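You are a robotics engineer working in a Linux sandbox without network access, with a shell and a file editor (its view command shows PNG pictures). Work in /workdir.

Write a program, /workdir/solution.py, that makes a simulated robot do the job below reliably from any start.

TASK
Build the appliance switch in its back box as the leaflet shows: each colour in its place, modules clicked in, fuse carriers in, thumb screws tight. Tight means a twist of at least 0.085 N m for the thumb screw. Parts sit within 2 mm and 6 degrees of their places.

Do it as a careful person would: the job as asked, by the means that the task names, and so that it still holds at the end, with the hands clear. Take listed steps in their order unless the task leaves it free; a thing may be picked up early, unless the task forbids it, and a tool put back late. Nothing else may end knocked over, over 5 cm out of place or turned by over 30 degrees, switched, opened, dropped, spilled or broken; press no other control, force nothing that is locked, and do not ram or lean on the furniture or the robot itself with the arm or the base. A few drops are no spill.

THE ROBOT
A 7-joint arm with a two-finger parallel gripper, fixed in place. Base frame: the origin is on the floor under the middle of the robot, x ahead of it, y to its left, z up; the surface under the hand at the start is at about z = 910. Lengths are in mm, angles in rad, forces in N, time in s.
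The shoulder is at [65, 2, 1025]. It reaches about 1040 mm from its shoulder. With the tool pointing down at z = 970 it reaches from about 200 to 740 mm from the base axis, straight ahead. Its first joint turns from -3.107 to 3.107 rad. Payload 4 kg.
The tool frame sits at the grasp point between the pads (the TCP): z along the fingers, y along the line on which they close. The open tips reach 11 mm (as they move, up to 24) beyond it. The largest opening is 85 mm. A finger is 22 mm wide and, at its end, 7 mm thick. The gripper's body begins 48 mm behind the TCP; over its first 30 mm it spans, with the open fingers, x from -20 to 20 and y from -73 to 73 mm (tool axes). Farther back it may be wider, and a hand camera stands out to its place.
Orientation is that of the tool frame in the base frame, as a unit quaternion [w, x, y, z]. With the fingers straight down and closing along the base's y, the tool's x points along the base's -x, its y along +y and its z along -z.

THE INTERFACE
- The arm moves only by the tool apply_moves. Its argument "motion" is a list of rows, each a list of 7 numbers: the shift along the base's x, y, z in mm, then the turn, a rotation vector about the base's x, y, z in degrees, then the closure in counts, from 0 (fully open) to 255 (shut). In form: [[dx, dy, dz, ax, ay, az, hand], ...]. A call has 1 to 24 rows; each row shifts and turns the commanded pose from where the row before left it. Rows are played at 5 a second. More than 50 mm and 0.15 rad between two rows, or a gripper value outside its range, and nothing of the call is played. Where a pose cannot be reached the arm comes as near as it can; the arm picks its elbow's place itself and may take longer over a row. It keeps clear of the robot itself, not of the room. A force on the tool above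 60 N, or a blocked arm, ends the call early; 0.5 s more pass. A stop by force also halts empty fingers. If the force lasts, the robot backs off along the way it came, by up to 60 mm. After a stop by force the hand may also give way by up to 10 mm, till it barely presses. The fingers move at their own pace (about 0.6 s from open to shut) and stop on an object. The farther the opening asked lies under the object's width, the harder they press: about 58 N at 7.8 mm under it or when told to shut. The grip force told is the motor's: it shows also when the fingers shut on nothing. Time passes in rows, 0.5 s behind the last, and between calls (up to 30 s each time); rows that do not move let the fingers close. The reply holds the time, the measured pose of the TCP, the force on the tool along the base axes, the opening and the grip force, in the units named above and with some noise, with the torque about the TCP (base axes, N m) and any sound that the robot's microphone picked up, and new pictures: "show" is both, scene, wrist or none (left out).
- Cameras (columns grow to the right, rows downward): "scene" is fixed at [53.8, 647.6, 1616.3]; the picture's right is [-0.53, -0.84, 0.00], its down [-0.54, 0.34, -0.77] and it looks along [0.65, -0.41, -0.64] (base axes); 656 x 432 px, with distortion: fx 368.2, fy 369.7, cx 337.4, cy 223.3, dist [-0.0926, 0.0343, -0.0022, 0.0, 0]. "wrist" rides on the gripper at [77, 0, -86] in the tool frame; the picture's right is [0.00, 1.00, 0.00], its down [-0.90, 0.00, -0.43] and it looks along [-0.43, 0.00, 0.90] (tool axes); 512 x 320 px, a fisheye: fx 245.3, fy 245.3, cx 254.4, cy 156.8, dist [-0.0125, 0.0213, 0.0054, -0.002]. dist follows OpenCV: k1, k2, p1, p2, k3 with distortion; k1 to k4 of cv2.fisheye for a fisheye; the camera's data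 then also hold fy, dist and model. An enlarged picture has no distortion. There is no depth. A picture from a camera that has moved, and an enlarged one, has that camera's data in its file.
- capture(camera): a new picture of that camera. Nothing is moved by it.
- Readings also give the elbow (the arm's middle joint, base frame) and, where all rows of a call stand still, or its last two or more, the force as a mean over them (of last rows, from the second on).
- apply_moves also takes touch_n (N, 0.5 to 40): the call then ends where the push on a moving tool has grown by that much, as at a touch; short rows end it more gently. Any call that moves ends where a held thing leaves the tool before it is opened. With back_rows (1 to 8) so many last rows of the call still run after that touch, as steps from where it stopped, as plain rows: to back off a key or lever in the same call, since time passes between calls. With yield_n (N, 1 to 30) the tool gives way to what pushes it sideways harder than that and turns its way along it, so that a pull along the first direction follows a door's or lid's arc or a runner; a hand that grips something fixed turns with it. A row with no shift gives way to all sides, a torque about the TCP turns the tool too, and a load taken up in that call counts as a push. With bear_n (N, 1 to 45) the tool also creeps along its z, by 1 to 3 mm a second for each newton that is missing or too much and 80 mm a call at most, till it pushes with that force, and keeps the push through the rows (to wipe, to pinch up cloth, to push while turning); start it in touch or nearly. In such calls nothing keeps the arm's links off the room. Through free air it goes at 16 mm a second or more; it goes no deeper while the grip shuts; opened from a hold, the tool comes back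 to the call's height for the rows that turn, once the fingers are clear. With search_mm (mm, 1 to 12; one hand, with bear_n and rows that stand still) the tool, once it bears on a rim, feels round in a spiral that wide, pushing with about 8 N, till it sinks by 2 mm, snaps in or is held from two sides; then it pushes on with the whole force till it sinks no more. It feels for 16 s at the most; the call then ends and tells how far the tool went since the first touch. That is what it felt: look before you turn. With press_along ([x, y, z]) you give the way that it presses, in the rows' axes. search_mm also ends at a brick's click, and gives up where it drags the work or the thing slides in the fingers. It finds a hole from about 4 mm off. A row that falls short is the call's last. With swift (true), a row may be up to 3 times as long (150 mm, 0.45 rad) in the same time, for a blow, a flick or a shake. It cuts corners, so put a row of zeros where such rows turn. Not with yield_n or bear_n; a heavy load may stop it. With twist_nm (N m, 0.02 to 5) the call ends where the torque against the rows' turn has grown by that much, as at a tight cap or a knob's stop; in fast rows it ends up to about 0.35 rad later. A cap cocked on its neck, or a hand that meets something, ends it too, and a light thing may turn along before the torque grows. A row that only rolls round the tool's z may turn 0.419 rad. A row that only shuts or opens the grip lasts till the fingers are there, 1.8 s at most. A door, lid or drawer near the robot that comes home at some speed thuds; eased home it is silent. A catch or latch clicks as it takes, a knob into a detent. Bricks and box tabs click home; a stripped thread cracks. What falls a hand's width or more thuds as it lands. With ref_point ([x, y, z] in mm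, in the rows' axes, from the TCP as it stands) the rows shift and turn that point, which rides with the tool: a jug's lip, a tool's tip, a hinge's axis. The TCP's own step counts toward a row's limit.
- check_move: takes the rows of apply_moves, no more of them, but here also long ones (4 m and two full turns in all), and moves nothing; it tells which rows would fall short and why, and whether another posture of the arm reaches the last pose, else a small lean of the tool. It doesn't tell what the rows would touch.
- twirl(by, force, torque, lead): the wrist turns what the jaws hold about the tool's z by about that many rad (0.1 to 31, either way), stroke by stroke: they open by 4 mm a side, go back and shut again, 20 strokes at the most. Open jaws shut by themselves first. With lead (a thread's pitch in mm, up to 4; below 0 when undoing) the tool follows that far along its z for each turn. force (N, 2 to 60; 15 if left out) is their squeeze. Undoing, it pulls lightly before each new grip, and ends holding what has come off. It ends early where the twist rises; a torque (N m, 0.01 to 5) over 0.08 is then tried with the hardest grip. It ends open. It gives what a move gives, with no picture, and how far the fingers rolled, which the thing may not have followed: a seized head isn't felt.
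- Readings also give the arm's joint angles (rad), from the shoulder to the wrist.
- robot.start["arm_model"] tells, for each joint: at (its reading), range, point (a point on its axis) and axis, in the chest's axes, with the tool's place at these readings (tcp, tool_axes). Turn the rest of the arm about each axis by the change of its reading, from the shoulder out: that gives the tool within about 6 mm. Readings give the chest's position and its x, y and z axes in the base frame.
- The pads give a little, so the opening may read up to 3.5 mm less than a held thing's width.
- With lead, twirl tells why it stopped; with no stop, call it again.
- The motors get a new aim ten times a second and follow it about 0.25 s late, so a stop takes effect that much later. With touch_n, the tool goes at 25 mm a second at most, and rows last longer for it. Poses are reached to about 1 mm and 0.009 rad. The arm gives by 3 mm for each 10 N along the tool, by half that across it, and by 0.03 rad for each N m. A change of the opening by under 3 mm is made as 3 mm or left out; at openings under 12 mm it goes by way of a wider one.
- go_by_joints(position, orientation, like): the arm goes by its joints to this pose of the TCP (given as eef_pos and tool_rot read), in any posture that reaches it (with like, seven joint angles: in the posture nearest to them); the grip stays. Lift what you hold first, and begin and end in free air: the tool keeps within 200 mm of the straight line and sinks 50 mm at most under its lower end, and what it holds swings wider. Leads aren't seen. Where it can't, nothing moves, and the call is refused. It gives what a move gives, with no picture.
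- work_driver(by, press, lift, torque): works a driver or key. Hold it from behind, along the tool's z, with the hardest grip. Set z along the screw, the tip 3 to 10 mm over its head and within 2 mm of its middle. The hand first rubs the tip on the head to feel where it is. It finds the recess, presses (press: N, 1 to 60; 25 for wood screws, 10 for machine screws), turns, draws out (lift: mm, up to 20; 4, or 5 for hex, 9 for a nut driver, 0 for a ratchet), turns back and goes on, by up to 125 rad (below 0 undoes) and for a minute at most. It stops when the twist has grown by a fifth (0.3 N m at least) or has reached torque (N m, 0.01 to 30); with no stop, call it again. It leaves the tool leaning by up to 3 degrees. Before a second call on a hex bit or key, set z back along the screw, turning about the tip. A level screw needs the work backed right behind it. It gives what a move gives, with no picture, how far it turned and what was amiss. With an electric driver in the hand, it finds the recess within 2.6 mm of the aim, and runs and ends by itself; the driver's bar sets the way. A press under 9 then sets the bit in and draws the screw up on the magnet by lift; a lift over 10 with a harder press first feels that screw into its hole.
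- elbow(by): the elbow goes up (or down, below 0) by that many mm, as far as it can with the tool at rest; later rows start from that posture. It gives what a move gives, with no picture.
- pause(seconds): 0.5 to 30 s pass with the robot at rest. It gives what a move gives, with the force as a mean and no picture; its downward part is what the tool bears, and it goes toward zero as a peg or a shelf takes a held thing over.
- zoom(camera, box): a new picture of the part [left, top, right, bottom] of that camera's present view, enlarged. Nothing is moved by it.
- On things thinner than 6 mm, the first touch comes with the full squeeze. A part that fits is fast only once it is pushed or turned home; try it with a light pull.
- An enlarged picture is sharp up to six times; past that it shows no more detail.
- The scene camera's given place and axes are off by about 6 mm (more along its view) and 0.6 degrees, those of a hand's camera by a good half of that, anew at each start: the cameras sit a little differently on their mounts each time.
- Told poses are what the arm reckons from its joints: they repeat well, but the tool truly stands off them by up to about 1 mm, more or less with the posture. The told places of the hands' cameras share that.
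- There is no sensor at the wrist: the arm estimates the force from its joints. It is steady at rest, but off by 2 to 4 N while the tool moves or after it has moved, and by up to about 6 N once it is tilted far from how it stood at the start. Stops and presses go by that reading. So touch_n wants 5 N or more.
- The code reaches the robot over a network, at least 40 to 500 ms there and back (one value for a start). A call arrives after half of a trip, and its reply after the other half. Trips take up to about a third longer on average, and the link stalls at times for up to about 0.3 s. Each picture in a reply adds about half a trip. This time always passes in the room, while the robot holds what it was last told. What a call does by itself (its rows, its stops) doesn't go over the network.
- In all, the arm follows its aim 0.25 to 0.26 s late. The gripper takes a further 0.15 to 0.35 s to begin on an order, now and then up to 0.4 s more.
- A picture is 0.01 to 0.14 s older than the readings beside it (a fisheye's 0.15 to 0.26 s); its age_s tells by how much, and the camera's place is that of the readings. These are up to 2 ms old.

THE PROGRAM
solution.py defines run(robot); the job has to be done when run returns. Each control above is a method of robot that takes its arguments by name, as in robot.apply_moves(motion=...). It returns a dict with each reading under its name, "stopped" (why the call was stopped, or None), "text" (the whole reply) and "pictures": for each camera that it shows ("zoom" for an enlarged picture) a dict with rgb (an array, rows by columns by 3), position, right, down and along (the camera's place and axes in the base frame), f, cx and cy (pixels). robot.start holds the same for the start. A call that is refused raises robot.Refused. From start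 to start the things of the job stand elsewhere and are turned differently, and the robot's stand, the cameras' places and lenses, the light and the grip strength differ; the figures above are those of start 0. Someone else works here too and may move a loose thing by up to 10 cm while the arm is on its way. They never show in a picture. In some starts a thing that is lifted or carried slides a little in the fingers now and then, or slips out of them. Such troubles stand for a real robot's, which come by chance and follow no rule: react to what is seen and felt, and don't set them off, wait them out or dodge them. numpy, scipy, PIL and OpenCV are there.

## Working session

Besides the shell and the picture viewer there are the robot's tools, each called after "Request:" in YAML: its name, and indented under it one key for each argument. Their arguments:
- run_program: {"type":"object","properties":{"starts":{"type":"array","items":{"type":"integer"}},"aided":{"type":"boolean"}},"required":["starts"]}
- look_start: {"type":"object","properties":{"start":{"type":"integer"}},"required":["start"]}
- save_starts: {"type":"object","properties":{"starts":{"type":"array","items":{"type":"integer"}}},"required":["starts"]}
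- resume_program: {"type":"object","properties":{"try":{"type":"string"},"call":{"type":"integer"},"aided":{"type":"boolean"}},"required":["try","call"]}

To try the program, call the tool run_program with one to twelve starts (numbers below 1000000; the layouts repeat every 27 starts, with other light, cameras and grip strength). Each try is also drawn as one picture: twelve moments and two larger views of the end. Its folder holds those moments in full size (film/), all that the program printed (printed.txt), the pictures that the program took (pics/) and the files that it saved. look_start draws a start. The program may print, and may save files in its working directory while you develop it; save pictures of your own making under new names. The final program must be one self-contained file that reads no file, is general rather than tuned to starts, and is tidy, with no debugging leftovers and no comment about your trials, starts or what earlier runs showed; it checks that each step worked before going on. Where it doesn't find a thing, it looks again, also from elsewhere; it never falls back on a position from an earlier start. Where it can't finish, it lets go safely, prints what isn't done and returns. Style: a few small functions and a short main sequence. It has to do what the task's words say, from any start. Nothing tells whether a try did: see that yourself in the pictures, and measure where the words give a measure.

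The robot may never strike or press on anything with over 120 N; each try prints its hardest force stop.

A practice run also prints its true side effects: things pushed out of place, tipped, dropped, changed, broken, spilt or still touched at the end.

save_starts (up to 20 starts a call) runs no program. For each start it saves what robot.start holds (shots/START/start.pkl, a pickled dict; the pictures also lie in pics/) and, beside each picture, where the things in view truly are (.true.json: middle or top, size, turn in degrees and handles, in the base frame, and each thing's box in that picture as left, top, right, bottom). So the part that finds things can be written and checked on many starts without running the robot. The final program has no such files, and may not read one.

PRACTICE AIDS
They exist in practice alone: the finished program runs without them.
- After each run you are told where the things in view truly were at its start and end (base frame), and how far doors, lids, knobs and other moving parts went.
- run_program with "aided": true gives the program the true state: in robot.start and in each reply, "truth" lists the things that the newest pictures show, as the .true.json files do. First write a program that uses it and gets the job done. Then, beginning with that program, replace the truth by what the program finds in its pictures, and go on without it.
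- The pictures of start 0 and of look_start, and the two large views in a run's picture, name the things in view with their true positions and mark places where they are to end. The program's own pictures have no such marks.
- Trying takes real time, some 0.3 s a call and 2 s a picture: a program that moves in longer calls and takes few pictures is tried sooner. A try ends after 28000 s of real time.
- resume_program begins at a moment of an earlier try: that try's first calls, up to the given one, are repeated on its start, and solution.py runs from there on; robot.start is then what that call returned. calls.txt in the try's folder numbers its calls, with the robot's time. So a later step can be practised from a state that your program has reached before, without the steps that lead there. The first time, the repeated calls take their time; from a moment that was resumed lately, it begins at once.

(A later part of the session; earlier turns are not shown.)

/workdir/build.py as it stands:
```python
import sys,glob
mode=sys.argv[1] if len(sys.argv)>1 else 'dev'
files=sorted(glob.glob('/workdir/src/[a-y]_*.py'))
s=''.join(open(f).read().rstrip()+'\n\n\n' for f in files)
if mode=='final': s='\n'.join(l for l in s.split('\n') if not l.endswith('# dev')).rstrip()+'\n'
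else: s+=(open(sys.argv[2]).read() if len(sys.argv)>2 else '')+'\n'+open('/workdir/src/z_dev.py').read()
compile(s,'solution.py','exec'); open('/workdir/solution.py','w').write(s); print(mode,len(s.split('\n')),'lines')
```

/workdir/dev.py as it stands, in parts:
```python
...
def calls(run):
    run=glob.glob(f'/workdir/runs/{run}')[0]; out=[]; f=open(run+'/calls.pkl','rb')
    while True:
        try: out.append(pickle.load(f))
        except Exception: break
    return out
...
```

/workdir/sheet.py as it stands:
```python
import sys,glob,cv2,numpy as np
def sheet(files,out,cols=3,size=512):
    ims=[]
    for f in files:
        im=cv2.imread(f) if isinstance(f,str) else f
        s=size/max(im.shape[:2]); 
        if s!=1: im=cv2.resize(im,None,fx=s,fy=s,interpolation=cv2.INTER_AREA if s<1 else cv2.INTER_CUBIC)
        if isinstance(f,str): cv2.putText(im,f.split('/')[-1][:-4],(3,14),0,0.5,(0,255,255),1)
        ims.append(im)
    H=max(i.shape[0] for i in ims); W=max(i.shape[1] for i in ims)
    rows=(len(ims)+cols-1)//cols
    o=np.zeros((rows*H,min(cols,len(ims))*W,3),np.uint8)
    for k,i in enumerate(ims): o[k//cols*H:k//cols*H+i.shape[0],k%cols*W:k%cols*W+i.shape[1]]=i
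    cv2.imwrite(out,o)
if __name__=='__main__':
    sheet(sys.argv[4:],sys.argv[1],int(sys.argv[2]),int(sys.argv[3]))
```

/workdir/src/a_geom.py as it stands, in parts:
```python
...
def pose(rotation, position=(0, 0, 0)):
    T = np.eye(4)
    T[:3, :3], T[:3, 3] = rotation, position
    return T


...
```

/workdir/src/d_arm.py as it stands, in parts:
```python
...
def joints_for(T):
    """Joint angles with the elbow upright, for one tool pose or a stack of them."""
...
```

```bash
cd /workdir; awk -F'[][ ]' '$2>=492 && $2<=496' runs/027_start48/log.txt | cut -c1-250; echo; grep "thumb screw" runs/027_start48/log.txt | head -12 | cut -c1-160; echo ---47; awk -F'[][ ]' '$2>=455 && $2<=560' runs/027_start47/log.txt | grep -v "\]    \." | grep -v "fuse carrier" | cut -c1-200 | head -50; echo ---51;  awk -F'[][ ]' '$2>=400 && $2<=425' runs/027_start51/log.txt | grep -v "fuse carrier" | cut -c1-200 | head -40; echo ---52;  awk -F'[][ ]' '$2>=322 && $2<=340' runs/027_start52/log.txt | grep -v "fuse carrier" | cut -c1-200 | head -30; cat resume.py
```

```text
[492 1283s]    . ('apply_moves', {}, 2) [694.5, -235.6, 970.3] F [-0.5, -1.9, -0.7] op 7.8 q3 -0.27 
[493 1286s]    . ('apply_moves', {'touch_n': 7}, 2) [707.3, -211.2, 941.4] F [0.1, -1.7, -1.0] op 7.8 q3 -0.27 
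[493 1286s] take thumb screw 3.5 left 0.21 [0.08 0.1  0.16 0.08 0.17 0.05]
[494 1287s]    . ('apply_moves', {}, 1) [707.1, -211.1, 941.1] F [-1.6, -0.6, -1.7] op 0.0 q3 -0.27 
[495 1288s]    . ('apply_moves', {}, 5) [707.1, -211.7, 957.8] F [-0.4, -0.8, -0.6] op 0.0 q3 -0.27 
[495 1288s] TROUBLE the move was stopped: stopped in row 3: the held thing left the tool; the commanded pose is now the measured one 
[496 1291s]    . ('apply_moves', {}, 7) [706.9, -211.6, 1051.0] F [-2.2, -1.7, -1.1] op 0.0 q3 -0.28 

[18 45s]   new thumb screw [141.6 145.4   7. ] up [-0.  1. -0.] m 0.42 s 0.50 
[18 45s]   new thumb screw [165.7 151.7   7. ] up [-0.  1. -0.] m 0.41 s 0.58 
[18 45s]   new thumb screw [192.6 159.    7. ] up [-0.  1. -0.] m 0.50 s 0.54 
[30 80s]   gone thumb screw [141.6 145.4   7. ] up [-0.  1. -0.] m -0.49 s 0.39 
[30 80s]   gone thumb screw [165.7 151.7   7. ] up [-0.  1. -0.] m -0.51 s 0.33 
[30 80s]   gone thumb screw [192.6 159.    7. ] up [-0.  1. -0.] m -0.51 s 0.39 
[30 80s]   new thumb screw [  58.2 -121.7    7. ] up [0. 1. 0.] m 0.54 s 0.60 
[32 87s]   seen thumb screw [  58.  -122.3    7. ] up [0. 1. 0.] m 0.48 s 0.64 
[36 95s]   new thumb screw [268.  121.6   7. ] up [-0.  1. -0.] m 0.57 s 0.59 
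[38 99s]   seen thumb screw [268.9 122.6   6.9] up [-0.  1. -0.] m 0.67 s 0.56 
[40 102s]   seen thumb screw [268.  122.7   6.9] up [-0.  1. -0.] m 0.63 s 0.50 
[42 107s]   seen thumb screw [266.9 123.    6.9] up [-0.  1. -0.] m 0.56 s 0.59 
---47
[457 1158s] pressed 0.4
[460 1161s] plan thumb screw [(0, 0, 2.0), (14, 0, 2.6)] 16
[462 1165s]   seen thumb screw [182.4  75.6   7. ] up [-0.  1.  0.] m 0.54 s 0.68 
[464 1169s] take thumb screw 14 left 0.55 [ 0.54  0.06  0.02  0.19 -0.02 -0.18]
[468 1178s] in hand [0.47 0.22 0.01] [-0.12  0.62  0.12] 0.76
[468 1178s] host [-0.73  0.31  0.08  0.    0.14  0.18] 0.71
[470 1181s] touch 7.2 [-5.21 -0.71 -4.97 -0.07  0.27  0.3 ]
[471 1182s] bore 7.1
[472 1184s] off middle [-1.24  1.03  7.23]
[476 1192s] screw felt 8.0
[480 1200s] screw gripped 14.1 [ 0.52 -0.08  0.7   0.31  0.08  0.26]
[484 1207s] screw gripped 7.7 [ 0.28  0.18 -0.2   0.    0.   -0.02]
[486 1210s] TROUBLE the thumb screw does not stand in its hole 
[489 1212s] rummage thumb screw 0.95 [25.97 10.12 57.19]
[493 1219s] rummaged first 60 [0.66, 0.66, 0.66]
[493 1219s] rummaged next [0.66]
[493 1219s] rummaged next [0.66]
[493 1219s] rummaged [0.66, 0.66, 0.66] 0.66
[493 1219s]   fallen thumb screw [29.9  3.2 64.3] up [ 0.2  1.  -0. ] m 0.00 s 0.00 
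[493 1219s] plan thumb screw [(0, 38, 8.5), (40, 38, 3.5), (40, 2, 1.7), (14, 2, 2.3)] 204
[495 1242s]   seen thumb screw [29.5  3.3 64.3] up [-0.  1. -0.] m 0.29 s 0.74 
[497 1246s] take thumb screw 3.5 left 0.97 [ 0.87 -0.39  0.15 -0.12  0.14  0.22]
[501 1255s] put down thumb screw -1.13 [-207.6    72.35    7.07   84.9   -35.26  -35.26]
[503 1257s] plan thumb screw [(0, 2, 1.7), (14, 2, 2.3)] 36
[505 1259s]   seen thumb screw [-220.5   58.8    7.1] up [-0.  1. -0.] m 0.33 s 0.69 
[507 1263s] take thumb screw 14 left 0.63 [-0.63 -0.08  0.04 -0.05 -0.31 -0.03]
[512 1273s] in hand [0.47 0.05 0.56] [ 0.02  0.68 -0.01] 0.81
[512 1273s] host [-0.9  -0.11 -0.22  0.01  0.05  0.32] 0.8
[514 1276s] touch 4.65 [-2.29  0.89 -4.05 -0.07 -0.25 -0.08]
[514 1276s] off middle [0.03 0.32 4.51]
[518 1284s] screw felt 4.3
[522 1289s] screw gripped 14.1 [-0.25  0.1  -0.1   0.03 -0.11  0.2 ]
[523 1348s] twirled 0 [-0.16  0.15  0.1   0.01 -0.47 -3.72]
[524 1406s] twirled 0 [-0.37 -0.09  0.8  -0.52 -0.73 -7.34]
[525 1463s] twirled 0 [  0.71  -0.16   1.2   -1.24  -0.69 -10.49]
[526 1475s] twirled 1 [ 0.62 -0.21  1.2  -1.16 -0.55  7.63]
[527 1487s] twirled 2 [ 0.62 -0.21  1.1  -1.24 -0.69 13.67]
[532 1494s] pressed 0.4
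[553 1530s] in hand [-0.02  0.16  0.69] [ 0.01 -0.68  0.02] 0.86
[553 1530s] host [ 0.2   1.39 -0.11 -0.01  0.01 -0.07] 0.91
[555 1533s] touch -0.05 [ 0.16  0.51  0.05  0.25 -0.07  0.03]
[556 1536s] pushed -0.55 [ 0.44  0.65  0.56  0.16  0.14 -0.12] False
[557 1538s] off middle [ 0.47  0.94 -0.57]
---51
[400 937s]    . ('apply_moves', {}, 4) [528.8, 150.5, 1051.1] F [-0.2, 0.2, 0.3] op 0.0 q3 -0.58 
[401 940s]    . ('apply_moves', {}, 12) [552.3, 194.9, 1113.9] F [-1.2, -1.4, 0.2] op 85.1 q3 -0.21 
[402 940s] plan thumb screw [(0, 7, 1.3), (43, 7, 1.3), (43, 0, 1.6), (7, 0, 2.6)] 156
[403 944s]    . ('apply_moves', {}, 8) [687.2, 92.4, 993.9] F [-0.2, -0.3, 1.5] op 27.2 q3 -0.03 
[404 944s]   seen thumb screw [ 62.7 172.2   7. ] up [-0.  1. -0.] m 0.53 s 0.60 
[405 946s]    . ('apply_moves', {}, 2) [694.6, 89.6, 975.2] F [-0.9, -0.1, 1.1] op 27.2 q3 -0.03 
[406 948s]    . ('apply_moves', {'touch_n': 7}, 2) [707.4, 83.4, 938.7] F [-0.8, -1.0, 0.6] op 27.2 q3 -0.05 
[406 948s] take thumb screw 14 left 0.6 [-0.2   0.42  0.39  0.02  0.29 -0.27]
[407 950s]    . ('apply_moves', {}, 1) [707.0, 84.3, 938.8] F [-1.9, -0.8, -0.3] op 4.8 q3 -0.05 
[408 952s]    . ('apply_moves', {}, 1) [707.0, 84.3, 938.8] F [-1.9, -0.8, -0.3] op 22.7 q3 -0.05 
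[409 953s]    . ('apply_moves', {}, 4) [686.9, 93.3, 994.4] F [0.2, -1.9, 0.8] op 22.7 q3 -0.06 
[409 953s] TROUBLE the thumb screw could not be gripped 
[410 955s]    . ('apply_moves', {}, 4) [687.0, 93.1, 1052.1] F [-0.5, -0.8, -0.6] op 22.7 q3 -0.06 
[411 958s]    . ('apply_moves', {}, 9) [386.7, 151.8, 1007.0] F [-1.7, -0.3, 0.3] op 85.1 q3 -0.35 
[413 961s]    . ('apply_moves', {}, 4) [398.1, 132.2, 1002.2] F [-2.9, -0.7, -0.1] op 85.1 q3 -0.39 
[415 965s]    . ('apply_moves', {}, 11) [371.1, 191.8, 997.8] F [-0.5, -0.5, -1.1] op 85.1 q3 -0.4 
[417 968s]    . ('apply_moves', {}, 5) [359.1, 162.8, 996.8] F [-0.2, -0.8, 1.4] op 85.1 q3 -0.34 
[418 968s] plan thumb screw [(0, 7, 1.3), (43, 7, 1.3), (43, 0, 1.6), (7, 0, 2.6)] 144
[419 973s]    . ('apply_moves', {}, 14) [687.4, 92.5, 995.1] F [0.1, -2.7, 0.3] op 27.2 q3 0.07 
[420 973s]   gone thumb screw [ 62.7 172.2   7. ] up [-0.  1. -0.] m -0.50 s 0.02 
[420 973s] TROUBLE the thumb screw is not where it was 
[421 976s]    . ('apply_moves', {}, 4) [687.3, 92.9, 1051.4] F [-0.2, -1.2, -1.4] op 27.2 q3 0.06 
[422 978s]    . ('apply_moves', {}, 8) [552.5, 194.6, 1115.6] F [-0.9, 0.1, 0.2] op 85.1 q3 -0.09 
[423 978s] rummage thumb screw 0.0 [-52.16  14.15  53.85]
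[424 981s]    . ('apply_moves', {}, 3) [552.6, 194.5, 1115.5] F [-1.0, 0.2, 0.3] op 85.1 q3 -0.09 
[425 981s] rummage thumb screw 0.0 [ 3.85 15.   56.23]
---52
[322 664s]    . ('apply_moves', {}, 1) [499.5, 310.1, 938.2] F [-3.1, -0.3, -2.3] op 55.6 q3 1.27 
[323 669s]    . ('apply_moves', {}, 4) [447.9, 309.7, 969.8] F [0.5, 0.0, -1.1] op 55.6 q3 1.04 
[323 669s] plan fuse module [(0, 1, 1.2), (1, 1, 2.3)] 4
[324 675s]    . ('apply_moves', {}, 24) [486.4, 309.0, 996.1] F [-0.9, -1.2, -0.4] op 44.8 q3 -1.38 out of reach, approached as far as the arm can: row 21 (row 21: joint 6, 7 at its end (1 is at the s
[325 676s]    . ('apply_moves', {}, 13) [486.0, 309.2, 995.9] F [-0.7, -0.8, 0.1] op 44.8 q3 -1.4 out of reach, approached as far as the arm can: row 1 (row 1: joint 6, 7 at its end (1 is at the shoul
[326 676s]   seen fuse module [-260.8   40.    17.6] up [-0.  0.  1.] m 0.32 s 0.83 (0.0, 192)
[327 678s]    . ('apply_moves', {}, 13) [485.4, 309.0, 995.4] F [-0.5, -0.3, -0.4] op 44.8 q3 -1.4 out of reach, approached as far as the arm can: row 1 (row 1: joint 6, 7 at its end (1 is at the shou
[328 678s]    . ('apply_moves', {'touch_n': 7}, 13) [484.4, 308.2, 994.6] F [-0.7, 0.2, 0.8] op 44.8 q3 -1.41 out of reach, approached as far as the arm can: row 1 (row 1: joint 6, 7 at its end (1 is 
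[328 678s] take fuse module 32 left 48.68 [ 32.77  -1.95 -35.94  -0.96 -40.48  90.17]
[329 680s]    . ('apply_moves', {}, 1) [484.3, 308.1, 994.7] F [-0.7, 0.2, 0.9] op 40.8 q3 -1.41 
[330 681s]    . ('apply_moves', {}, 3) [474.4, 316.5, 1009.9] F [-1.2, -1.4, -0.7] op 40.8 q3 -1.41 out of reach, approached as far as the arm can: row 2 (row 2: joint 6, 7 at its end (1 is at the sho
[330 681s] TROUBLE the fuse module could not be gripped 
[331 681s]    . ('apply_moves', {}, 3) [473.6, 315.9, 1015.2] F [-1.5, -1.0, -0.8] op 40.8 q3 -1.4 out of reach, approached as far as the arm can: row 1 (row 1: joint 6, 7 at its end (1 is at the shou
[332 696s]    . ('go_by_joints', {}, 0) [473.7, 316.1, 1014.8] F [-0.8, -0.7, 0.2] op 40.8 q3 -0.02 
[333 702s]    . ('apply_moves', {}, 23) [662.5, 412.4, 994.1] F [-0.6, 1.7, -0.8] op 85.2 q3 0.24 
[335 707s]    . ('apply_moves', {}, 21) [665.5, 420.3, 998.1] F [-1.2, 0.7, -1.0] op 85.2 q3 -0.21 
[337 709s]    . ('apply_moves', {}, 3) [665.6, 420.3, 998.2] F [-1.1, 0.9, -0.9] op 85.2 q3 -0.21 
[339 711s]    . ('apply_moves', {}, 3) [665.6, 420.2, 998.2] F [-0.9, 0.2, -1.3] op 85.2 q3 -0.22 
[340 711s] plan fuse module [(0, 1, 1.2), (1, 1, 2.3)] 4
"""resume.py RUN N code.py : dev build that restores the cell as at zoom call N, then runs test(cell) from code.py"""
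from dev import *
import base64,subprocess
R=sys.argv[1].replace('_','_start'); S=states(R); d=dict(S[int(sys.argv[2])]); lens=next(s['lens'] for s in S.values() if s['lens'])
d['lens']={k:lens[k] for k in ('f','cx','cy')}
f=lambda x: x.tolist() if isinstance(x,np.ndarray) else [f(y) for y in x] if isinstance(x,(list,tuple)) else {k:f(v) for k,v in x.items()} if isinstance(x,dict) else x.item() if isinstance(x,np.generic) else x
open('/tmp/extra.py','w').write(f'''STATE = {f(d)!r}
def run(robot):
    d = STATE; KINDS = {{k.name: k for k in [k for k, _ in STEPS] + [MODULES, BOXES]}}
    c = globals()['CELL'] = Cell.__new__(Cell); a = c.arm = Arm.__new__(Arm); P = lambda t: Part(KINDS[t[0]], np.array(t[1]), *t[2:])
    c.parts = [P(t) for t in d['parts']]; c.held = d['held'] and P(d['held']); c.grasp = d['grasp'] and Grasp(np.array(d['grasp'][0]), *d['grasp'][1:])
    c.bench, c.leaflet, c.before, c.first, c.tried = np.array(d['bench']), np.array(d['leaflet']), None, [], []
    a.robot = robot; a.camera, a.gains, a.asked, a.lens = np.array(d['camera']), np.array(d['gains']), d['asked'], dict(d['lens'], rgb=np.zeros((320, 512, 1)))
    a.read(robot.start); test(c)
'''+open(sys.argv[3]).read())
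subprocess.run(['python3','build.py','dev','/tmp/extra.py'])
```

```bash
cd /workdir; for d in runs/025_start* runs/027_start*; do awk -v d=$d '/ q3 /{for(i=1;i<=NF;i++) if($i=="q3"){v=$(i+1); if(v<0)v=-v; if(v>0.8)n++; if(v>m)m=v}} /out of reach/{o++} END{print d, "max",m,"n>0.8",n+0,"oor",o+0}' $d/log.txt; done; awk -F'[][ ]' '$2>=305 && $2<=323' runs/027_start52/log.txt | grep -v "fuse carrier" | cut -c1-170 | head -40
```

```text
runs/025_start14 max 1.36 n>0.8 124 oor 0
runs/025_start15 max 1.18 n>0.8 29 oor 0
runs/025_start16 max 2.78 n>0.8 44 oor 0
runs/025_start17 max 2.36 n>0.8 52 oor 0
runs/025_start18 max 1.08 n>0.8 5 oor 0
runs/025_start19 max 1.26 n>0.8 84 oor 0
runs/025_start20 max 2.64 n>0.8 129 oor 0
runs/025_start21 max 0.89 n>0.8 9 oor 0
runs/025_start22 max 1.19 n>0.8 14 oor 0
runs/025_start23 max 1.37 n>0.8 114 oor 0
runs/025_start24 max 1.01 n>0.8 18 oor 0
runs/025_start25 max 2.37 n>0.8 46 oor 0
runs/027_start141 max 0.94 n>0.8 17 oor 0
runs/027_start142 max 2.83 n>0.8 215 oor 1
runs/027_start41 max 1.16 n>0.8 55 oor 0
runs/027_start42 max 1.25 n>0.8 34 oor 0
runs/027_start43 max 1.15 n>0.8 48 oor 0
runs/027_start44 max 1.61 n>0.8 103 oor 0
runs/027_start47 max 2.63 n>0.8 101 oor 0
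runs/027_start48 max 1.05 n>0.8 30 oor 0
runs/027_start49 max 2.35 n>0.8 66 oor 0
runs/027_start50 max 1.38 n>0.8 126 oor 0
runs/027_start51 max 0.95 n>0.8 12 oor 0
runs/027_start52 max 1.41 n>0.8 133 oor 6
[305 629s]    . ('apply_moves', {'touch_n': 6}, 2) [508.6, 6.8, 1001.7] F [0.1, 0.9, 0.9] op 32.0 q3 0.97 
[305 629s] touch 14.76 [ -0.11  -0.99 -14.76  -0.03   0.11   0.05]
[306 630s]    . ('apply_moves', {'bear_n': 12, 'press_along': [0, 0, -1]}, 5) [508.2, 6.8, 997.6] F [0.6, 2.9, 5.1] op 32.0 q3 0.97 
[306 630s] bore 10.66
[307 633s]    . ('apply_moves', {'bear_n': 40, 'press_along': [0, 0, -1]}, 12) [509.2, 6.5, 986.8] F [-5.8, 4.1, 39.5] op 32.0 q3 0.95 heard: snap
[307 633s] pushed -0.14 [ 0.26 -1.63  0.13  0.22 -0.29 -0.11] True
[308 635s]    . ('apply_moves', {'bear_n': 2, 'press_along': [0, 0, -1]}, 5) [509.2, 6.5, 986.9] F [1.8, 2.0, 1.7] op 32.0 q3 0.95 
[308 635s] off middle [0.21 0.39 0.09]
[309 636s]    . ('apply_moves', {}, 1) [507.9, 5.9, 987.3] F [0.2, 0.3, 0.7] op 38.4 q3 0.95 
[310 638s]    . ('apply_moves', {}, 4) [508.1, 5.3, 1047.0] F [0.0, 0.0, -1.0] op 38.4 q3 0.97 
[311 641s]    . ('apply_moves', {}, 14) [474.2, 46.5, 1122.1] F [0.1, -0.3, -1.8] op 85.2 q3 0.64 
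[312 641s] stands fuse module [-0.13  0.64  0.65 -0.66 -0.01 -0.33] 0.66
[312 641s] plan fuse module [(0, 42, 1.8), (20, 42, 1.9), (20, 1, 1.2), (1, 1, 2.3)] 139
[313 646s]    . ('apply_moves', {}, 16) [452.4, 385.2, 993.8] F [0.2, 0.2, 0.5] op 55.2 q3 0.27 
[314 646s]   seen fuse module [-301.7  -17.6   12.1] up [1.  0.  0.1] m 0.40 s 0.77 (0.0, 192)
[315 648s]    . ('apply_moves', {}, 2) [455.2, 377.6, 975.7] F [0.1, 0.5, 0.3] op 55.2 q3 0.27 
[316 650s]    . ('apply_moves', {'touch_n': 7}, 2) [457.9, 359.2, 940.7] F [0.4, -0.2, 1.6] op 55.2 q3 0.26 
[316 650s] take fuse module 42 left 1.01 [-0.91 -0.43  0.12 -0.19  0.16 -0.02]
[317 652s]    . ('apply_moves', {}, 1) [457.8, 359.3, 941.0] F [0.5, -0.3, 1.7] op 42.0 q3 0.26 
[318 653s]    . ('apply_moves', {}, 5) [458.5, 360.2, 985.0] F [-0.1, 0.9, -0.7] op 42.0 q3 0.29 
[319 659s]    . ('apply_moves', {}, 24) [495.3, 314.5, 995.6] F [0.1, 0.9, -1.0] op 42.0 q3 1.29 
[320 661s]    . ('apply_moves', {}, 6) [499.0, 309.3, 968.2] F [-0.6, 1.5, -0.7] op 42.0 q3 1.3 
[321 663s]    . ('apply_moves', {'touch_n': 6}, 2) [499.5, 310.1, 938.2] F [-3.2, -0.4, -1.3] op 42.0 q3 1.27 
[321 663s] put down fuse module -0.41 [-260.     40.     22.     -0.      0.    -90.07]
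[322 664s]    . ('apply_moves', {}, 1) [499.5, 310.1, 938.2] F [-3.1, -0.3, -2.3] op 55.6 q3 1.27 
[323 669s]    . ('apply_moves', {}, 4) [447.9, 309.7, 969.8] F [0.5, 0.0, -1.1] op 55.6 q3 1.04 
[323 669s] plan fuse module [(0, 1, 1.2), (1, 1, 2.3)] 4
```

```bash
cd /workdir; cat > /tmp/q.py <<'E'
from dev import *
C=calls('027_start52')
for n,name,kw,r in C:
    if 312<=n<=326 and 'joint angles' in r and name!='zoom':
        from scipy.spatial.transform import Rotation
        T=pose(Rotation.from_quat(np.roll(r['tool_rot'],-1)).as_matrix(), r['eef_pos'])
        print(n,name,len(kw.get('motion',[])),np.round(r['joint angles'],2),np.round(joints_for(T),2),r['elbow'])
E
./rx /tmp/q.py
```

```text
313 apply_moves 16 [1.04 0.88 0.27 0.78 0.14 1.79 0.88] [0.95 0.87 0.   0.77 0.32 1.81 0.79] [228.1, 277.0, 1293.1]
315 apply_moves 2 [1.04 0.87 0.26 0.85 0.15 1.73 0.89] [0.94 0.87 0.   0.84 0.32 1.75 0.79] [229.1, 275.1, 1295.0]
316 apply_moves 2 [1.03 0.86 0.26 0.99 0.16 1.6  0.88] [0.92 0.85 0.   0.99 0.33 1.62 0.77] [228.9, 269.8, 1299.8]
317 apply_moves 1 [1.03 0.86 0.26 0.99 0.16 1.6  0.88] [0.92 0.85 0.   0.99 0.32 1.62 0.77] [228.9, 269.8, 1299.8]
318 apply_moves 5 [1.03 0.84 0.29 0.88 0.15 1.72 0.92] [0.92 0.84 0.   0.88 0.33 1.75 0.81] [225.9, 267.0, 1304.0]
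319 apply_moves 24 [ 1.92  0.81  1.29  2.04  0.51  0.24 -1.38] [ 1.11  0.47  0.    2.01  1.48  0.95 -2.17] [-37.0, 293.0, 1311.1]
320 apply_moves 6 [ 1.88  0.83  1.3   2.14  0.44  0.01 -1.45] [ 1.05  0.47  0.    2.12  1.68  0.84 -2.48] [-26.9, 303.0, 1303.0]
321 apply_moves 2 [ 1.85  0.92  1.27  2.17  0.39 -0.06 -1.47] [ 1.05  0.55  0.    2.14  1.77  0.85 -2.61] [-25.1, 328.3, 1274.9]
322 apply_moves 1 [ 1.85  0.92  1.27  2.17  0.39 -0.06 -1.47] [ 1.05  0.55  0.    2.14  1.77  0.85 -2.61] [-25.1, 328.3, 1274.9]
323 apply_moves 4 [ 1.92  0.62  1.04  2.21 -1.7  -0.35  0.68] [ 1.19  0.44  0.    2.19  1.59  0.91 -2.52] [-17.0, 238.0, 1363.0]
324 apply_moves 24 [ 0.4   1.03 -1.38  1.33 -1.71 -2.04  3.06] [0.98 0.62 0.   1.35 0.64 1.37 0.32] [393.0, 131.0, 1247.0]
325 apply_moves 13 [ 0.4   1.04 -1.4   1.33 -1.7  -2.05  3.06] [0.98 0.62 0.   1.35 0.64 1.37 0.32] [394.7, 132.1, 1243.9]
```

```bash
cd /workdir; grep -B2 -A2 "out of reach" runs/027_start142/log.txt | cut -c1-260; cat src/g_sight.py
```

```text
[31 82s]   seen blue switch [-129.9  -58.5   12.6] up [ 1.  -0.   0.1] m 0.62 s 0.78 (0.74, 48)
[31 82s]   seen thumb screw [  23.4 -119.     7.1] up [ 0.  1. -0.] m 0.45 s 0.61 
[32 91s]    . ('apply_moves', {}, 14) [203.4, 113.3, 1110.7] F [2.0, 2.7, -3.5] op 85.1 q3 -2.83 out of reach, approached as far as the arm can: row 12 (row 12: the arm would meet the robot's body; short by 5.0 mm and 0.07 rad)
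[33 91s]   seen face plate [284.9 -35.1  26.1] up [0. 0. 1.] m 0.72 s 0.76 
[33 91s]   seen fuse module [ 74.4 144.5  12.5] up [ 1.  -0.   0.1] m 0.60 s 0.60 (0.0, 192)
# ---------------------------------------------------------------- finding things

def label_match(view, T, word):
    """How well a rocker at this pose shows the word, read along its y."""
    face = view.sample(view.rgb, carry(T, np.mgrid[-5:5:40j, -11:11:88j, 17.5:18].T[0].swapaxes(0, 1)))
    ink = norm(face - np.median(face, (0, 1)), axis=2)
    text = cv2.putText(np.zeros((60, 260), np.float32), word, (5, 45), cv2.FONT_HERSHEY_SIMPLEX, 1.5, 1, 6)
    crops = []
    for image in (ink, text):
        x, y, width, height = cv2.boundingRect(np.uint8(image >= image.max() / 2))
        crops.append(cv2.resize(image[y:y + height, x:x + width], (48, 10), interpolation=cv2.INTER_AREA).ravel())
    return np.corrcoef(crops)[0, 1]


def identify_module(view, part, covers):
    """Sets a module's kind by the colour of its rocker, and turns its pose so that the label reads right."""
    eye = carry(inv(part.T), view.eye)
    points = np.stack(np.meshgrid(np.linspace(-7, 7, 8), np.linspace(-11, 11, 8), (15, 16, 17)), -1).reshape(1, -1, 3)
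    seen = (SWITCH.cast(eye, points[0] - eye)[0] == ANY) & view.sees(carry(part.T, points[0]), covers)
    if seen.sum() > 10:
        shares = view.sample(view.paints, carry(part.T, points))[0, seen].mean(0)
        paint = max(SWITCHES, key=lambda paint: shares[paint])
        coloured = shares[paint] > (0.08 if seen.sum() > 60 else 0.15)
        part.kind = SWITCHES[paint] if coloured else FUSES if seen.sum() > 60 else part.kind
        part.share = round(float(shares[paint]), 2), int(seen.sum())  # dev
        if coloured and seen.all() and unit(eye)[2] > 0.7 and norm(eye) < 240:
            matches = [label_match(view, part.T @ turn(Z, angle), LABELS[paint]) for angle in (0, 180)]
            part.share += tuple(np.round(matches, 2).tolist())  # dev
            if matches[1] > max(matches[0] + 0.15, 0.4):
                part.T = part.T @ turn(Z, 180)


def identify_carrier(view, part, covers):
    """Turns a fuse carrier's pose so that its brass contacts are where they show. Tells whether they do."""
    side = np.sign(carry(inv(part.T), view.eye)[0])
    spots = np.array([[(6 * side, y, z) for y in (-9, -8, -7, 7, 8, 9) for z in (1.5, 2.5, 3.5)]])
    poses = [part.T @ shift(12 * Z) @ turn(X, angle) @ shift(-12 * Z) for angle in range(0, 360, 90)]
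    points = np.vstack([carry(T, spots) for T in poses])
    red, green, blue = cv2.split(view.sample(view.rgb, points))
    brass = ((green - blue) / (red - blue + 0.01)).mean(1)
    brass = brass - np.roll(brass, 2)
    part.share = [round(float(b), 2) for b in brass[:2]], round(float(abs(unit(view.eye - part.middle) @ part.T[:3, 0])), 2)  # dev
    facing = abs(unit(view.eye - part.middle) @ part.T[:3, 0]) > 0.35 and view.sees(points, covers).all()
    clear = facing and np.diff(np.sort(brass))[-1] > 0.07
    if clear:
        part.T = poses[brass.argmax()]
    return clear


def identify(view, part, covers):
    if part.kind.host is FRAME:
        identify_module(view, part, covers)
    if part.kind is CARRIERS:
        part.sure = part.sure or identify_carrier(view, part, covers)
    else:
        part.sure = part.sure or part.kind is not MODULES and (part.kind.host is FRAME or norm(view.eye - part.middle) < 240)


def rests_at(cell, kind, point):
    """The poses in which a part may lie under a point: on the work top, a screw on a frame, the plate on its stand."""
    stand, step = (cell.bench @ PLATE_STAND)[:3, 3], 6 if kind.shape.radius > 50 else 15
    point = np.r_[point[:2], stand[2] if kind is PLATES and norm((point - stand)[:2]) < 75 else cell.bench[2, 3]]
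    framed = kind is SCREWS and any(p.kind is FRAMES and gap(p.cuboids, shift(point)[None]) < 12 for p in cell.loose)
    return [laid(kind.shape, pose(cell.bench[:3, :3]) @ turn(Z, angle - 90) @ rest, point)
            for rest, period in kind.rests + (ON_RAIL,) * framed for angle in range(0, period, step)]


def locate(cell, view, part, covers, known=True):
    """Moves a part to where the picture shows it, trying all its rests if need be. Tells whether it is there."""
    shape, T, support, match = part.kind.shape, part.T, 0, 0
    sigma = 1.5, 1.5, 0.3, 0.5, 0.5, 2 if shape.radius > 50 else 5
    if known:
        T, match = search(view, shape, [T], 6, covers)[0]
        T, support = likeliest(refine([view], shape, start, sigma, covers) for start in (part.T, T))
    if support < 0.7:
        other, other_match = search(view, shape, rests_at(cell, part.kind, part.middle), 0.8 * shape.radius, covers)[0]
        if other_match > max(match, 0.25):
            other, other_support = refine([view], shape, other, sigma, covers)
            if other_support > support + 0.05:
                T, support, match, part.sure = other, other_support, other_match, False
    part.match, part.support = match, support  # dev
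    least = 0.35 if part.kind is not SCREWS else 0.42 if known else 0.48
    if support < (0.55 if match < 0.25 or shape.radius > 50 and not known else least):
        return known and not part.faults and match > 0.05 and support > 0.35  # it may just be faint in this picture
    part.T = T
    identify(view, part, covers)
    return True


SIGNS = ((PLATES, (LIGHT,), 60, 0.45), (CARRIERS, (ORANGE,), 5, 0.45), (MODULES, (DARK, LIGHT, *SWITCHES), 12, 0.8),
         (FRAMES, (DARK,), 18, 0.3), (SCREWS, (METAL,), 5, 0.45))


def in_sight(view, part, covers):
    return view.sees(carry(part.T, part.kind.shape.corners), covers).mean() > 0.8


def covers_for(cell, part):
    """What may hide a part. A screw shows on a grid frame and through its windows, and hides little itself."""
    clear = [other for other in cell.loose if other.kind is (FRAMES if part.kind is SCREWS else SCREWS)]
    covers = cell.things(part, *clear)
    if part.kind is PLATES:  # it lies above all the fixtures
        covers = np.delete(covers, np.s_[1:1 + len(FIXTURES)], 0)
    return grown(covers, -0.3)


def discover(cell, view, kind, paints, size, least):
    """Adds the parts of a kind that show in the picture, where its paints are not those of a known thing."""
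    shape, level = kind.shape, cell.bench[2, 3]
    grid = view.ground(view.onto(view.eye + view.T[:3, 2], level), 130, 2)[0]
    free = view.sees(grid) & (abs(carry(inv(cell.bench @ FIELD), grid)[..., :2]) < 1).all(-1)
    signs, untried = view.paints[..., paints].max(2), np.ones(free.shape)
    for _ in range(12):
        part = Part(kind, SAME)
        covers = covers_for(cell, part)
        heat = view.sample(signs * (1 - view.mask(grown(covers, 3))), grid)[..., 0] * free
        heat = (blur(heat, size / 3) - (kind is SCREWS) * blur(view.sample(signs, grid)[..., 0], 8) / 2) * untried
        if heat.max() < least:
            break
        seed = grid[np.unravel_index(heat.argmax(), heat.shape)]
        untried *= norm(grid - seed, axis=2) > shape.radius
        part.T = shift(view.onto(seed, level + 8) - shape.middle)
        with suppress(Trouble):
            if locate(cell, view, part, covers, False) and in_sight(view, part, NOTHING):
                cell.parts.append(part)
                log('  new', show(cell, part))  # dev


def alike(kind, other):
    return kind is other or kind.host is other.host is FRAME


def needed(kind):
    return sum(alike(kind, other) for other, _ in STEPS)


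def observe(cell, view, target=None):
    """Brings what is known of the loose parts up to date with the picture."""
    for kind, *sign in SIGNS:
        for part in cell.loose:
            if kind is SCREWS and part.kind is FRAMES:
                view.fade(part.cuboids)
        for part in cell.loose:
            if alike(part.kind, kind) and (part is target or not part.fallen and in_sight(view, part, covers_for(cell, part))):
                with suppress(Trouble):
                    if not locate(cell, view, part, covers_for(cell, part)):
                        cell.parts.remove(part)
                    log('  seen' if part in cell.parts else '  gone', show(cell, part))  # dev
        if sum(part.seated and alike(part.kind, kind) for part in cell.parts) < needed(kind):
            discover(cell, view, kind, *sign)
    for part in cell.loose:
        if part.kind is SCREWS and gap(part.cuboids, covers_for(cell, part)[1:]) < -5:  # it can't be inside another thing
            cell.parts.remove(part)
            log('  inside', show(cell, part))  # dev


def missing(cell):
    """The signs of the shapes of which fewer usable parts are known than the job needs."""
    usable = [part.kind for part in cell.parts if part.seated or part.faults < 3]
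    return [sign for sign in SIGNS if sum(alike(kind, sign[0]) for kind in usable) < needed(sign[0])]


def check_doubts(cell):
    """Looks closely, from several sides, at the parts that are not yet sure."""
    for lean in ((30, 0, 0), (15, 30, 0), (15, -30, 0), (60, 0, 0)):
        for part in cell.loose:
            if part in cell.parts and not part.sure and not part.fallen:
                with suppress(Trouble):
                    observe(cell, cell.look(part.middle, 190, part.kind.shape.radius + 40, lean), part)


def survey(cell, spin=0, thorough=False):
    """Looks over the work top, nearest places first, until no part is missing. Gives the views by their places."""
    places = [(x, -70, 10) for x in range(-380, 300, 135)] + [(x, 160, 10) for x in range(-330, 320, 160)] + [(270, 290, 10)]
    place, views, cell.arm.asked = carry(inv(cell.bench), cell.arm.T[:3, 3]), {}, 85
    while places and (thorough or missing(cell)):
        place = places.pop(norm(np.subtract(places, place), axis=1).argmin())
        with suppress(Trouble):
            views[place] = cell.look(carry(cell.bench, place), 330, 190, (45, 0, spin))
            observe(cell, copy(views[place]))
        if not thorough and not missing(cell):
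            check_doubts(cell)
    check_doubts(cell)
    return views


def overview(cell):
    """The view of the whole box, always from the same place."""
    cell.arm.asked = 85
    return cell.look(carry(cell.bench, 50 * Z), 270, 140, (0, 0, 0))


# ---------------------------------------------------------------- finding what has fallen onto other things

def strongest(cell, view, sign, news):
    """How strongly the paints of a kind show in the new pixels of a picture, and the point where they do."""
    heat = blur(news * paint_maps(view.rgb)[..., sign[1]].max(2), min(sign[2], 12) / 1.5 * view.f / 300)
    pixel = np.unravel_index(heat.argmax(), heat.shape)[::-1]
    points = view.eye + np.arange(100, 700)[:, None] * unit(view.T[:3, :3] @ np.r_[pixel - view.centre, view.f])
    return heat.max(), points[hidden(cell.obstacles(), view.eye, points).argmax()]


def unrest(shape, T, obstacles):
    """How far a pose is from resting on something: it may float, or stick in it."""
    return max(0, abs(gap(T @ shape.cuboids, obstacles, 10) + 0.75) - 2.25)


def lying_poses(cell, view, kind, seed):
    """Poses at any tilt that the picture suggests over the seed, at depths where they rest, and the seats nearby."""
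    shape, random, obstacles = kind.shape, cell.random, cell.obstacles()
    for lift, angle in product((6, 22, 38), range(0, 360, 45)):
        poses = [shift(seed + lift * unit(view.eye - seed))
                 @ turn(random.normal(size=3), max(0, random.uniform(-400, 1200)) / min(shape.radius, 36))
                 @ turn(Z, angle + random.uniform(0, 45)) @ rest @ shift(-shape.middle)
                 for rest, _ in kind.rests * (120 // len(kind.rests))]
        T = search(view, shape, poses, shape.radius, NOTHING)[0][0]
        poses = [shift(depth * unit(carry(T, shape.middle) - view.eye)) @ T for depth in range(-20, 21, 4)]
        yield from (T for T in poses if unrest(shape, T, obstacles) < shape.radius / 30)
    seats = [raised(cell.bench @ seat, z) for other, seat in STEPS if alike(other, kind) for z in (0, 8)]
    yield from (T for T in seats if norm(T[:3, 3] - seed) < shape.radius + 25 and gap(T @ shape.cuboids, obstacles) > -4)


def shaken(cell, kind, T):
    """A pose some way off from this one. One window of a slab is like the next."""
    middle, slip = kind.shape.middle, 28 * cell.random.integers(-1, 2) * (kind in (FRAMES, PLATES))
    stray = cell.random.normal(size=6) * np.repeat([6, 600 / kind.shape.radius], 3) * cell.random.uniform(0, 1)
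    return T @ shift(middle + slip * X) @ twist(stray) @ shift(-middle)


def fit_freely(cell, views, shape, poses, size):
    """The poses fitted to the views with all their freedom, the likeliest first."""
    covers, obstacles, fits = grown(cell.things(), -1), cell.obstacles(), []
    for T in poses:
        with suppress(Trouble):
            T, support = refine(views, shape, T, [size] * 3 + [150 / shape.radius] * 3, covers)
            fits.append((T, support - 0.04 * unrest(shape, T, obstacles)))
    return sorted(fits, key=lambda fit: -fit[1])


def rummage(cell, view, sign, news):
    """Looks for a part that lies anyhow, on or against other things, where a picture shows something new."""
    kind, shape, (heat, seed) = sign[0], sign[0].shape, strongest(cell, view, sign, news)
    log('rummage', kind.name, heat, carry(inv(cell.bench), seed))  # dev
    if heat < 0.25:
        return
    views = [view] + [cell.look(seed + 20 * Z, 210, shape.radius + 45, (15, side, 0)) for side in (30, -30)]
    view = copy(view)
    view.paints = view.paints * np.float32(0.4 + 0.6 * news[..., None])
    fits = fit_freely(cell, views, shape, lying_poses(cell, view, kind, seed), 2)
    log('rummaged first', len(fits), [round(float(fit[1]), 2) for fit in fits[:3]])  # dev
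    for _ in range(2):
        fits += fit_freely(cell, views, shape, [shaken(cell, kind, T) for T, _ in fits[:4] * 4], 3)
        fits.sort(key=lambda fit: -fit[1])
        log('rummaged next', [round(float(fit[1]), 2) for fit in fits[:1]])  # dev
    T, support = best(fit_freely(cell, views, shape, [T for T, _ in fits[:4]], 1.2))
    log('rummaged', [round(float(fit[1]), 2) for fit in fits[:3]], support)  # dev
    if support > (0.55 if kind is SCREWS else 0.48):
        cell.parts.append(Part(kind, T, fallen=True))
        for side_view in views[1:]:
            identify(side_view, cell.parts[-1], covers_for(cell, cell.parts[-1]))
        log('  fallen', show(cell, cell.parts[-1]))  # dev


def square(cell, middle, half):
    return carry(cell.bench, np.add(middle, [(x, y, 0) for x in (-half, half) for y in (-half, half)]))


def search_box(cell):
    """Looks for missing parts where the box and its board look different than after the last step."""
    board = cell.bench @ FIXTURES[:1] @ shift(Z) @ np.diag([1.05, 1.05, 2, 1])
    for sign in SIGNS * 2:
        if sign in missing(cell):
            view = overview(cell)
            known = view.mask(grown(np.vstack([NOTHING, *(part.cuboids for part in cell.loose)]), 3))
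            rummage(cell, view, sign, view.changes(cell.before, square(cell, 55 * Z, 90)) * view.mask(board) * (1 - known))


def search_clutter(cell, views, sign):
    """Looks for a missing part among the other things, first where a survey looks different than the first one."""
    known, options = grown(np.vstack([part.cuboids for part in cell.parts]), 2), []
    for place, view in views.items():
        changes = view.changes(cell.at_first[place], square(cell, place, 100)) if place in cell.at_first else 0
        news = 0.7 * changes + 0.3 * (1 - view.mask(cell.bench @ np.vstack([[cell.leaflet], FIXTURES[3:]])))
        options.append((view, news * view.mask([cell.bench @ FIELD]) * (1 - view.mask(known))))
    for _ in range(3):
        if sign in missing(cell):
            view, news = max(options, key=lambda option: strongest(cell, option[0], sign, option[1])[0])
            tried = shift(strongest(cell, view, sign, news)[1])[None] @ np.diag([20, 20, 20, 1])
            rummage(cell, view, sign, news)
            options = [(view, news * (1 - view.mask(tried))) for view, news in options]


# ---------------------------------------------------------------- finding the bench

def calibrate(cell):
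    """Finds how the camera sits on the hand and where the box stands, from views all round it."""
    views, fits, corners = [], [], np.array([[x, y, 45] for x in (-65, 65) for y in (-65, 65)])
    for lean in ((30, 0, 0), (0, 0, 120), (0, 0, 0), (0, 0, -120), (45, 0, -60)):
        views.append(cell.look(carry(cell.bench, 45 * Z), 210, 110, lean))
        starts = [(fits[0][0] if fits else cell.bench) @ shift(x, y, 0) for x, y in product((-9, 0, 9), repeat=2)]
        fits.append(best(refine(views[-1:], BOX, T, (4, 4, 4, 0.3, 0.3, 1.2)) for T in starts))
    sigma = np.array([3, 3, 6, 0.4, 0.4, 0.4, 20, 20, 1, 0.01, 0.01, 5])

    def apparent(view, x):
        return view.T @ inv(twist(x[:6])) @ inv(view.T) @ cell.bench @ twist(x[6:])

    def misses(x):
        pixels = [view.project(carry(apparent(view, x), corners)) - view.project(carry(T, corners))
                  for view, (T, _) in zip(views, fits)]
        return np.r_[x / sigma, 2 * np.ravel(pixels)]

    for _ in range(2):
        x = least_squares(misses, 0 * sigma, loss="soft_l1").x
        log('mount', x, abs(misses(x)[12:]).reshape(len(views), -1).max(1) / 2, np.array([f[1] for f in fits]))  # dev
        fits = [refine([view], BOX, apparent(view, x), (1, 1, 1, 0.2, 0.2, 0.3)) for view in views]
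    if np.median([support for _, support in fits]) < 0.5:
        raise Trouble("that is not the back box")
    cell.arm.camera, cell.bench = cell.arm.camera @ twist(x[:6]), cell.bench @ twist(x[6:])


def place_leaflet(cell):
    """Narrows the room that is kept free for the leaflet to where it stands."""
    poses = [cell.bench @ shift(x, 238, 0) @ turn(Z, angle) @ LEAFLET_LEAN for x in range(-260, 141, 50) for angle in range(-9, 10, 3)]
    for x in (0, -120, 100):
        with suppress(Trouble):
            view = cell.look(carry(cell.bench, (x, 230, 20)), 420, 1000, (45, 0, 0))
            T, support = refine([view], LEAFLET, search(view, LEAFLET_FOOT, poses, 30, NOTHING, 4)[0][0], (4, 4, 0.2, 0.5, 0.5, 1.5))
            log('leaflet', untwist(inv(cell.bench) @ T @ inv(LEAFLET_LEAN)), support)  # dev
            if support > 0.6:
                cell.leaflet = inv(cell.bench) @ T @ cuboid((-222, 222), (-6, 40), (0, 312))
                return


def find_bench(cell):
    """Looks ahead and to the sides until it finds the box and the face plate on its stand."""
    arm = cell.arm
    arm.unwind()
    for pan in (0, -40, 40, -20, 20, -65, 65):
        with suppress(Trouble):
            ahead = SHOULDER * (1, 1, 0) + carry(turn(Z, pan), 430 * X) + TOP_HEIGHT * Z
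            arm.move(glide(arm.aim, home(ahead)) + [home(ahead)] * 2)
            arm.straighten()
            view = arm.view(carry(arm.T @ arm.camera, 400 * Z), 1000)
            cell.bench = search(view, BENCH, [laid(BENCH, turn(Z, pan + angle), ahead) for angle in range(-135, -44, 3)], 330, NOTHING, 3)[0][0]
            support = refine([view], BOX, cell.bench, (6, 6, 3, 0.3, 0.3, 1.5))[1]
            log('lookout', pan, untwist(cell.bench), support)  # dev
            if support > 0.4:
                cell.parts = [Part(BOXES, cell.bench, True)]
                calibrate(cell)
                cell.parts = [Part(BOXES, cell.bench, True), Part(PLATES, cell.bench @ PLATE_STAND, sure=True)]
                return
    raise Trouble("the back box was not found")
```

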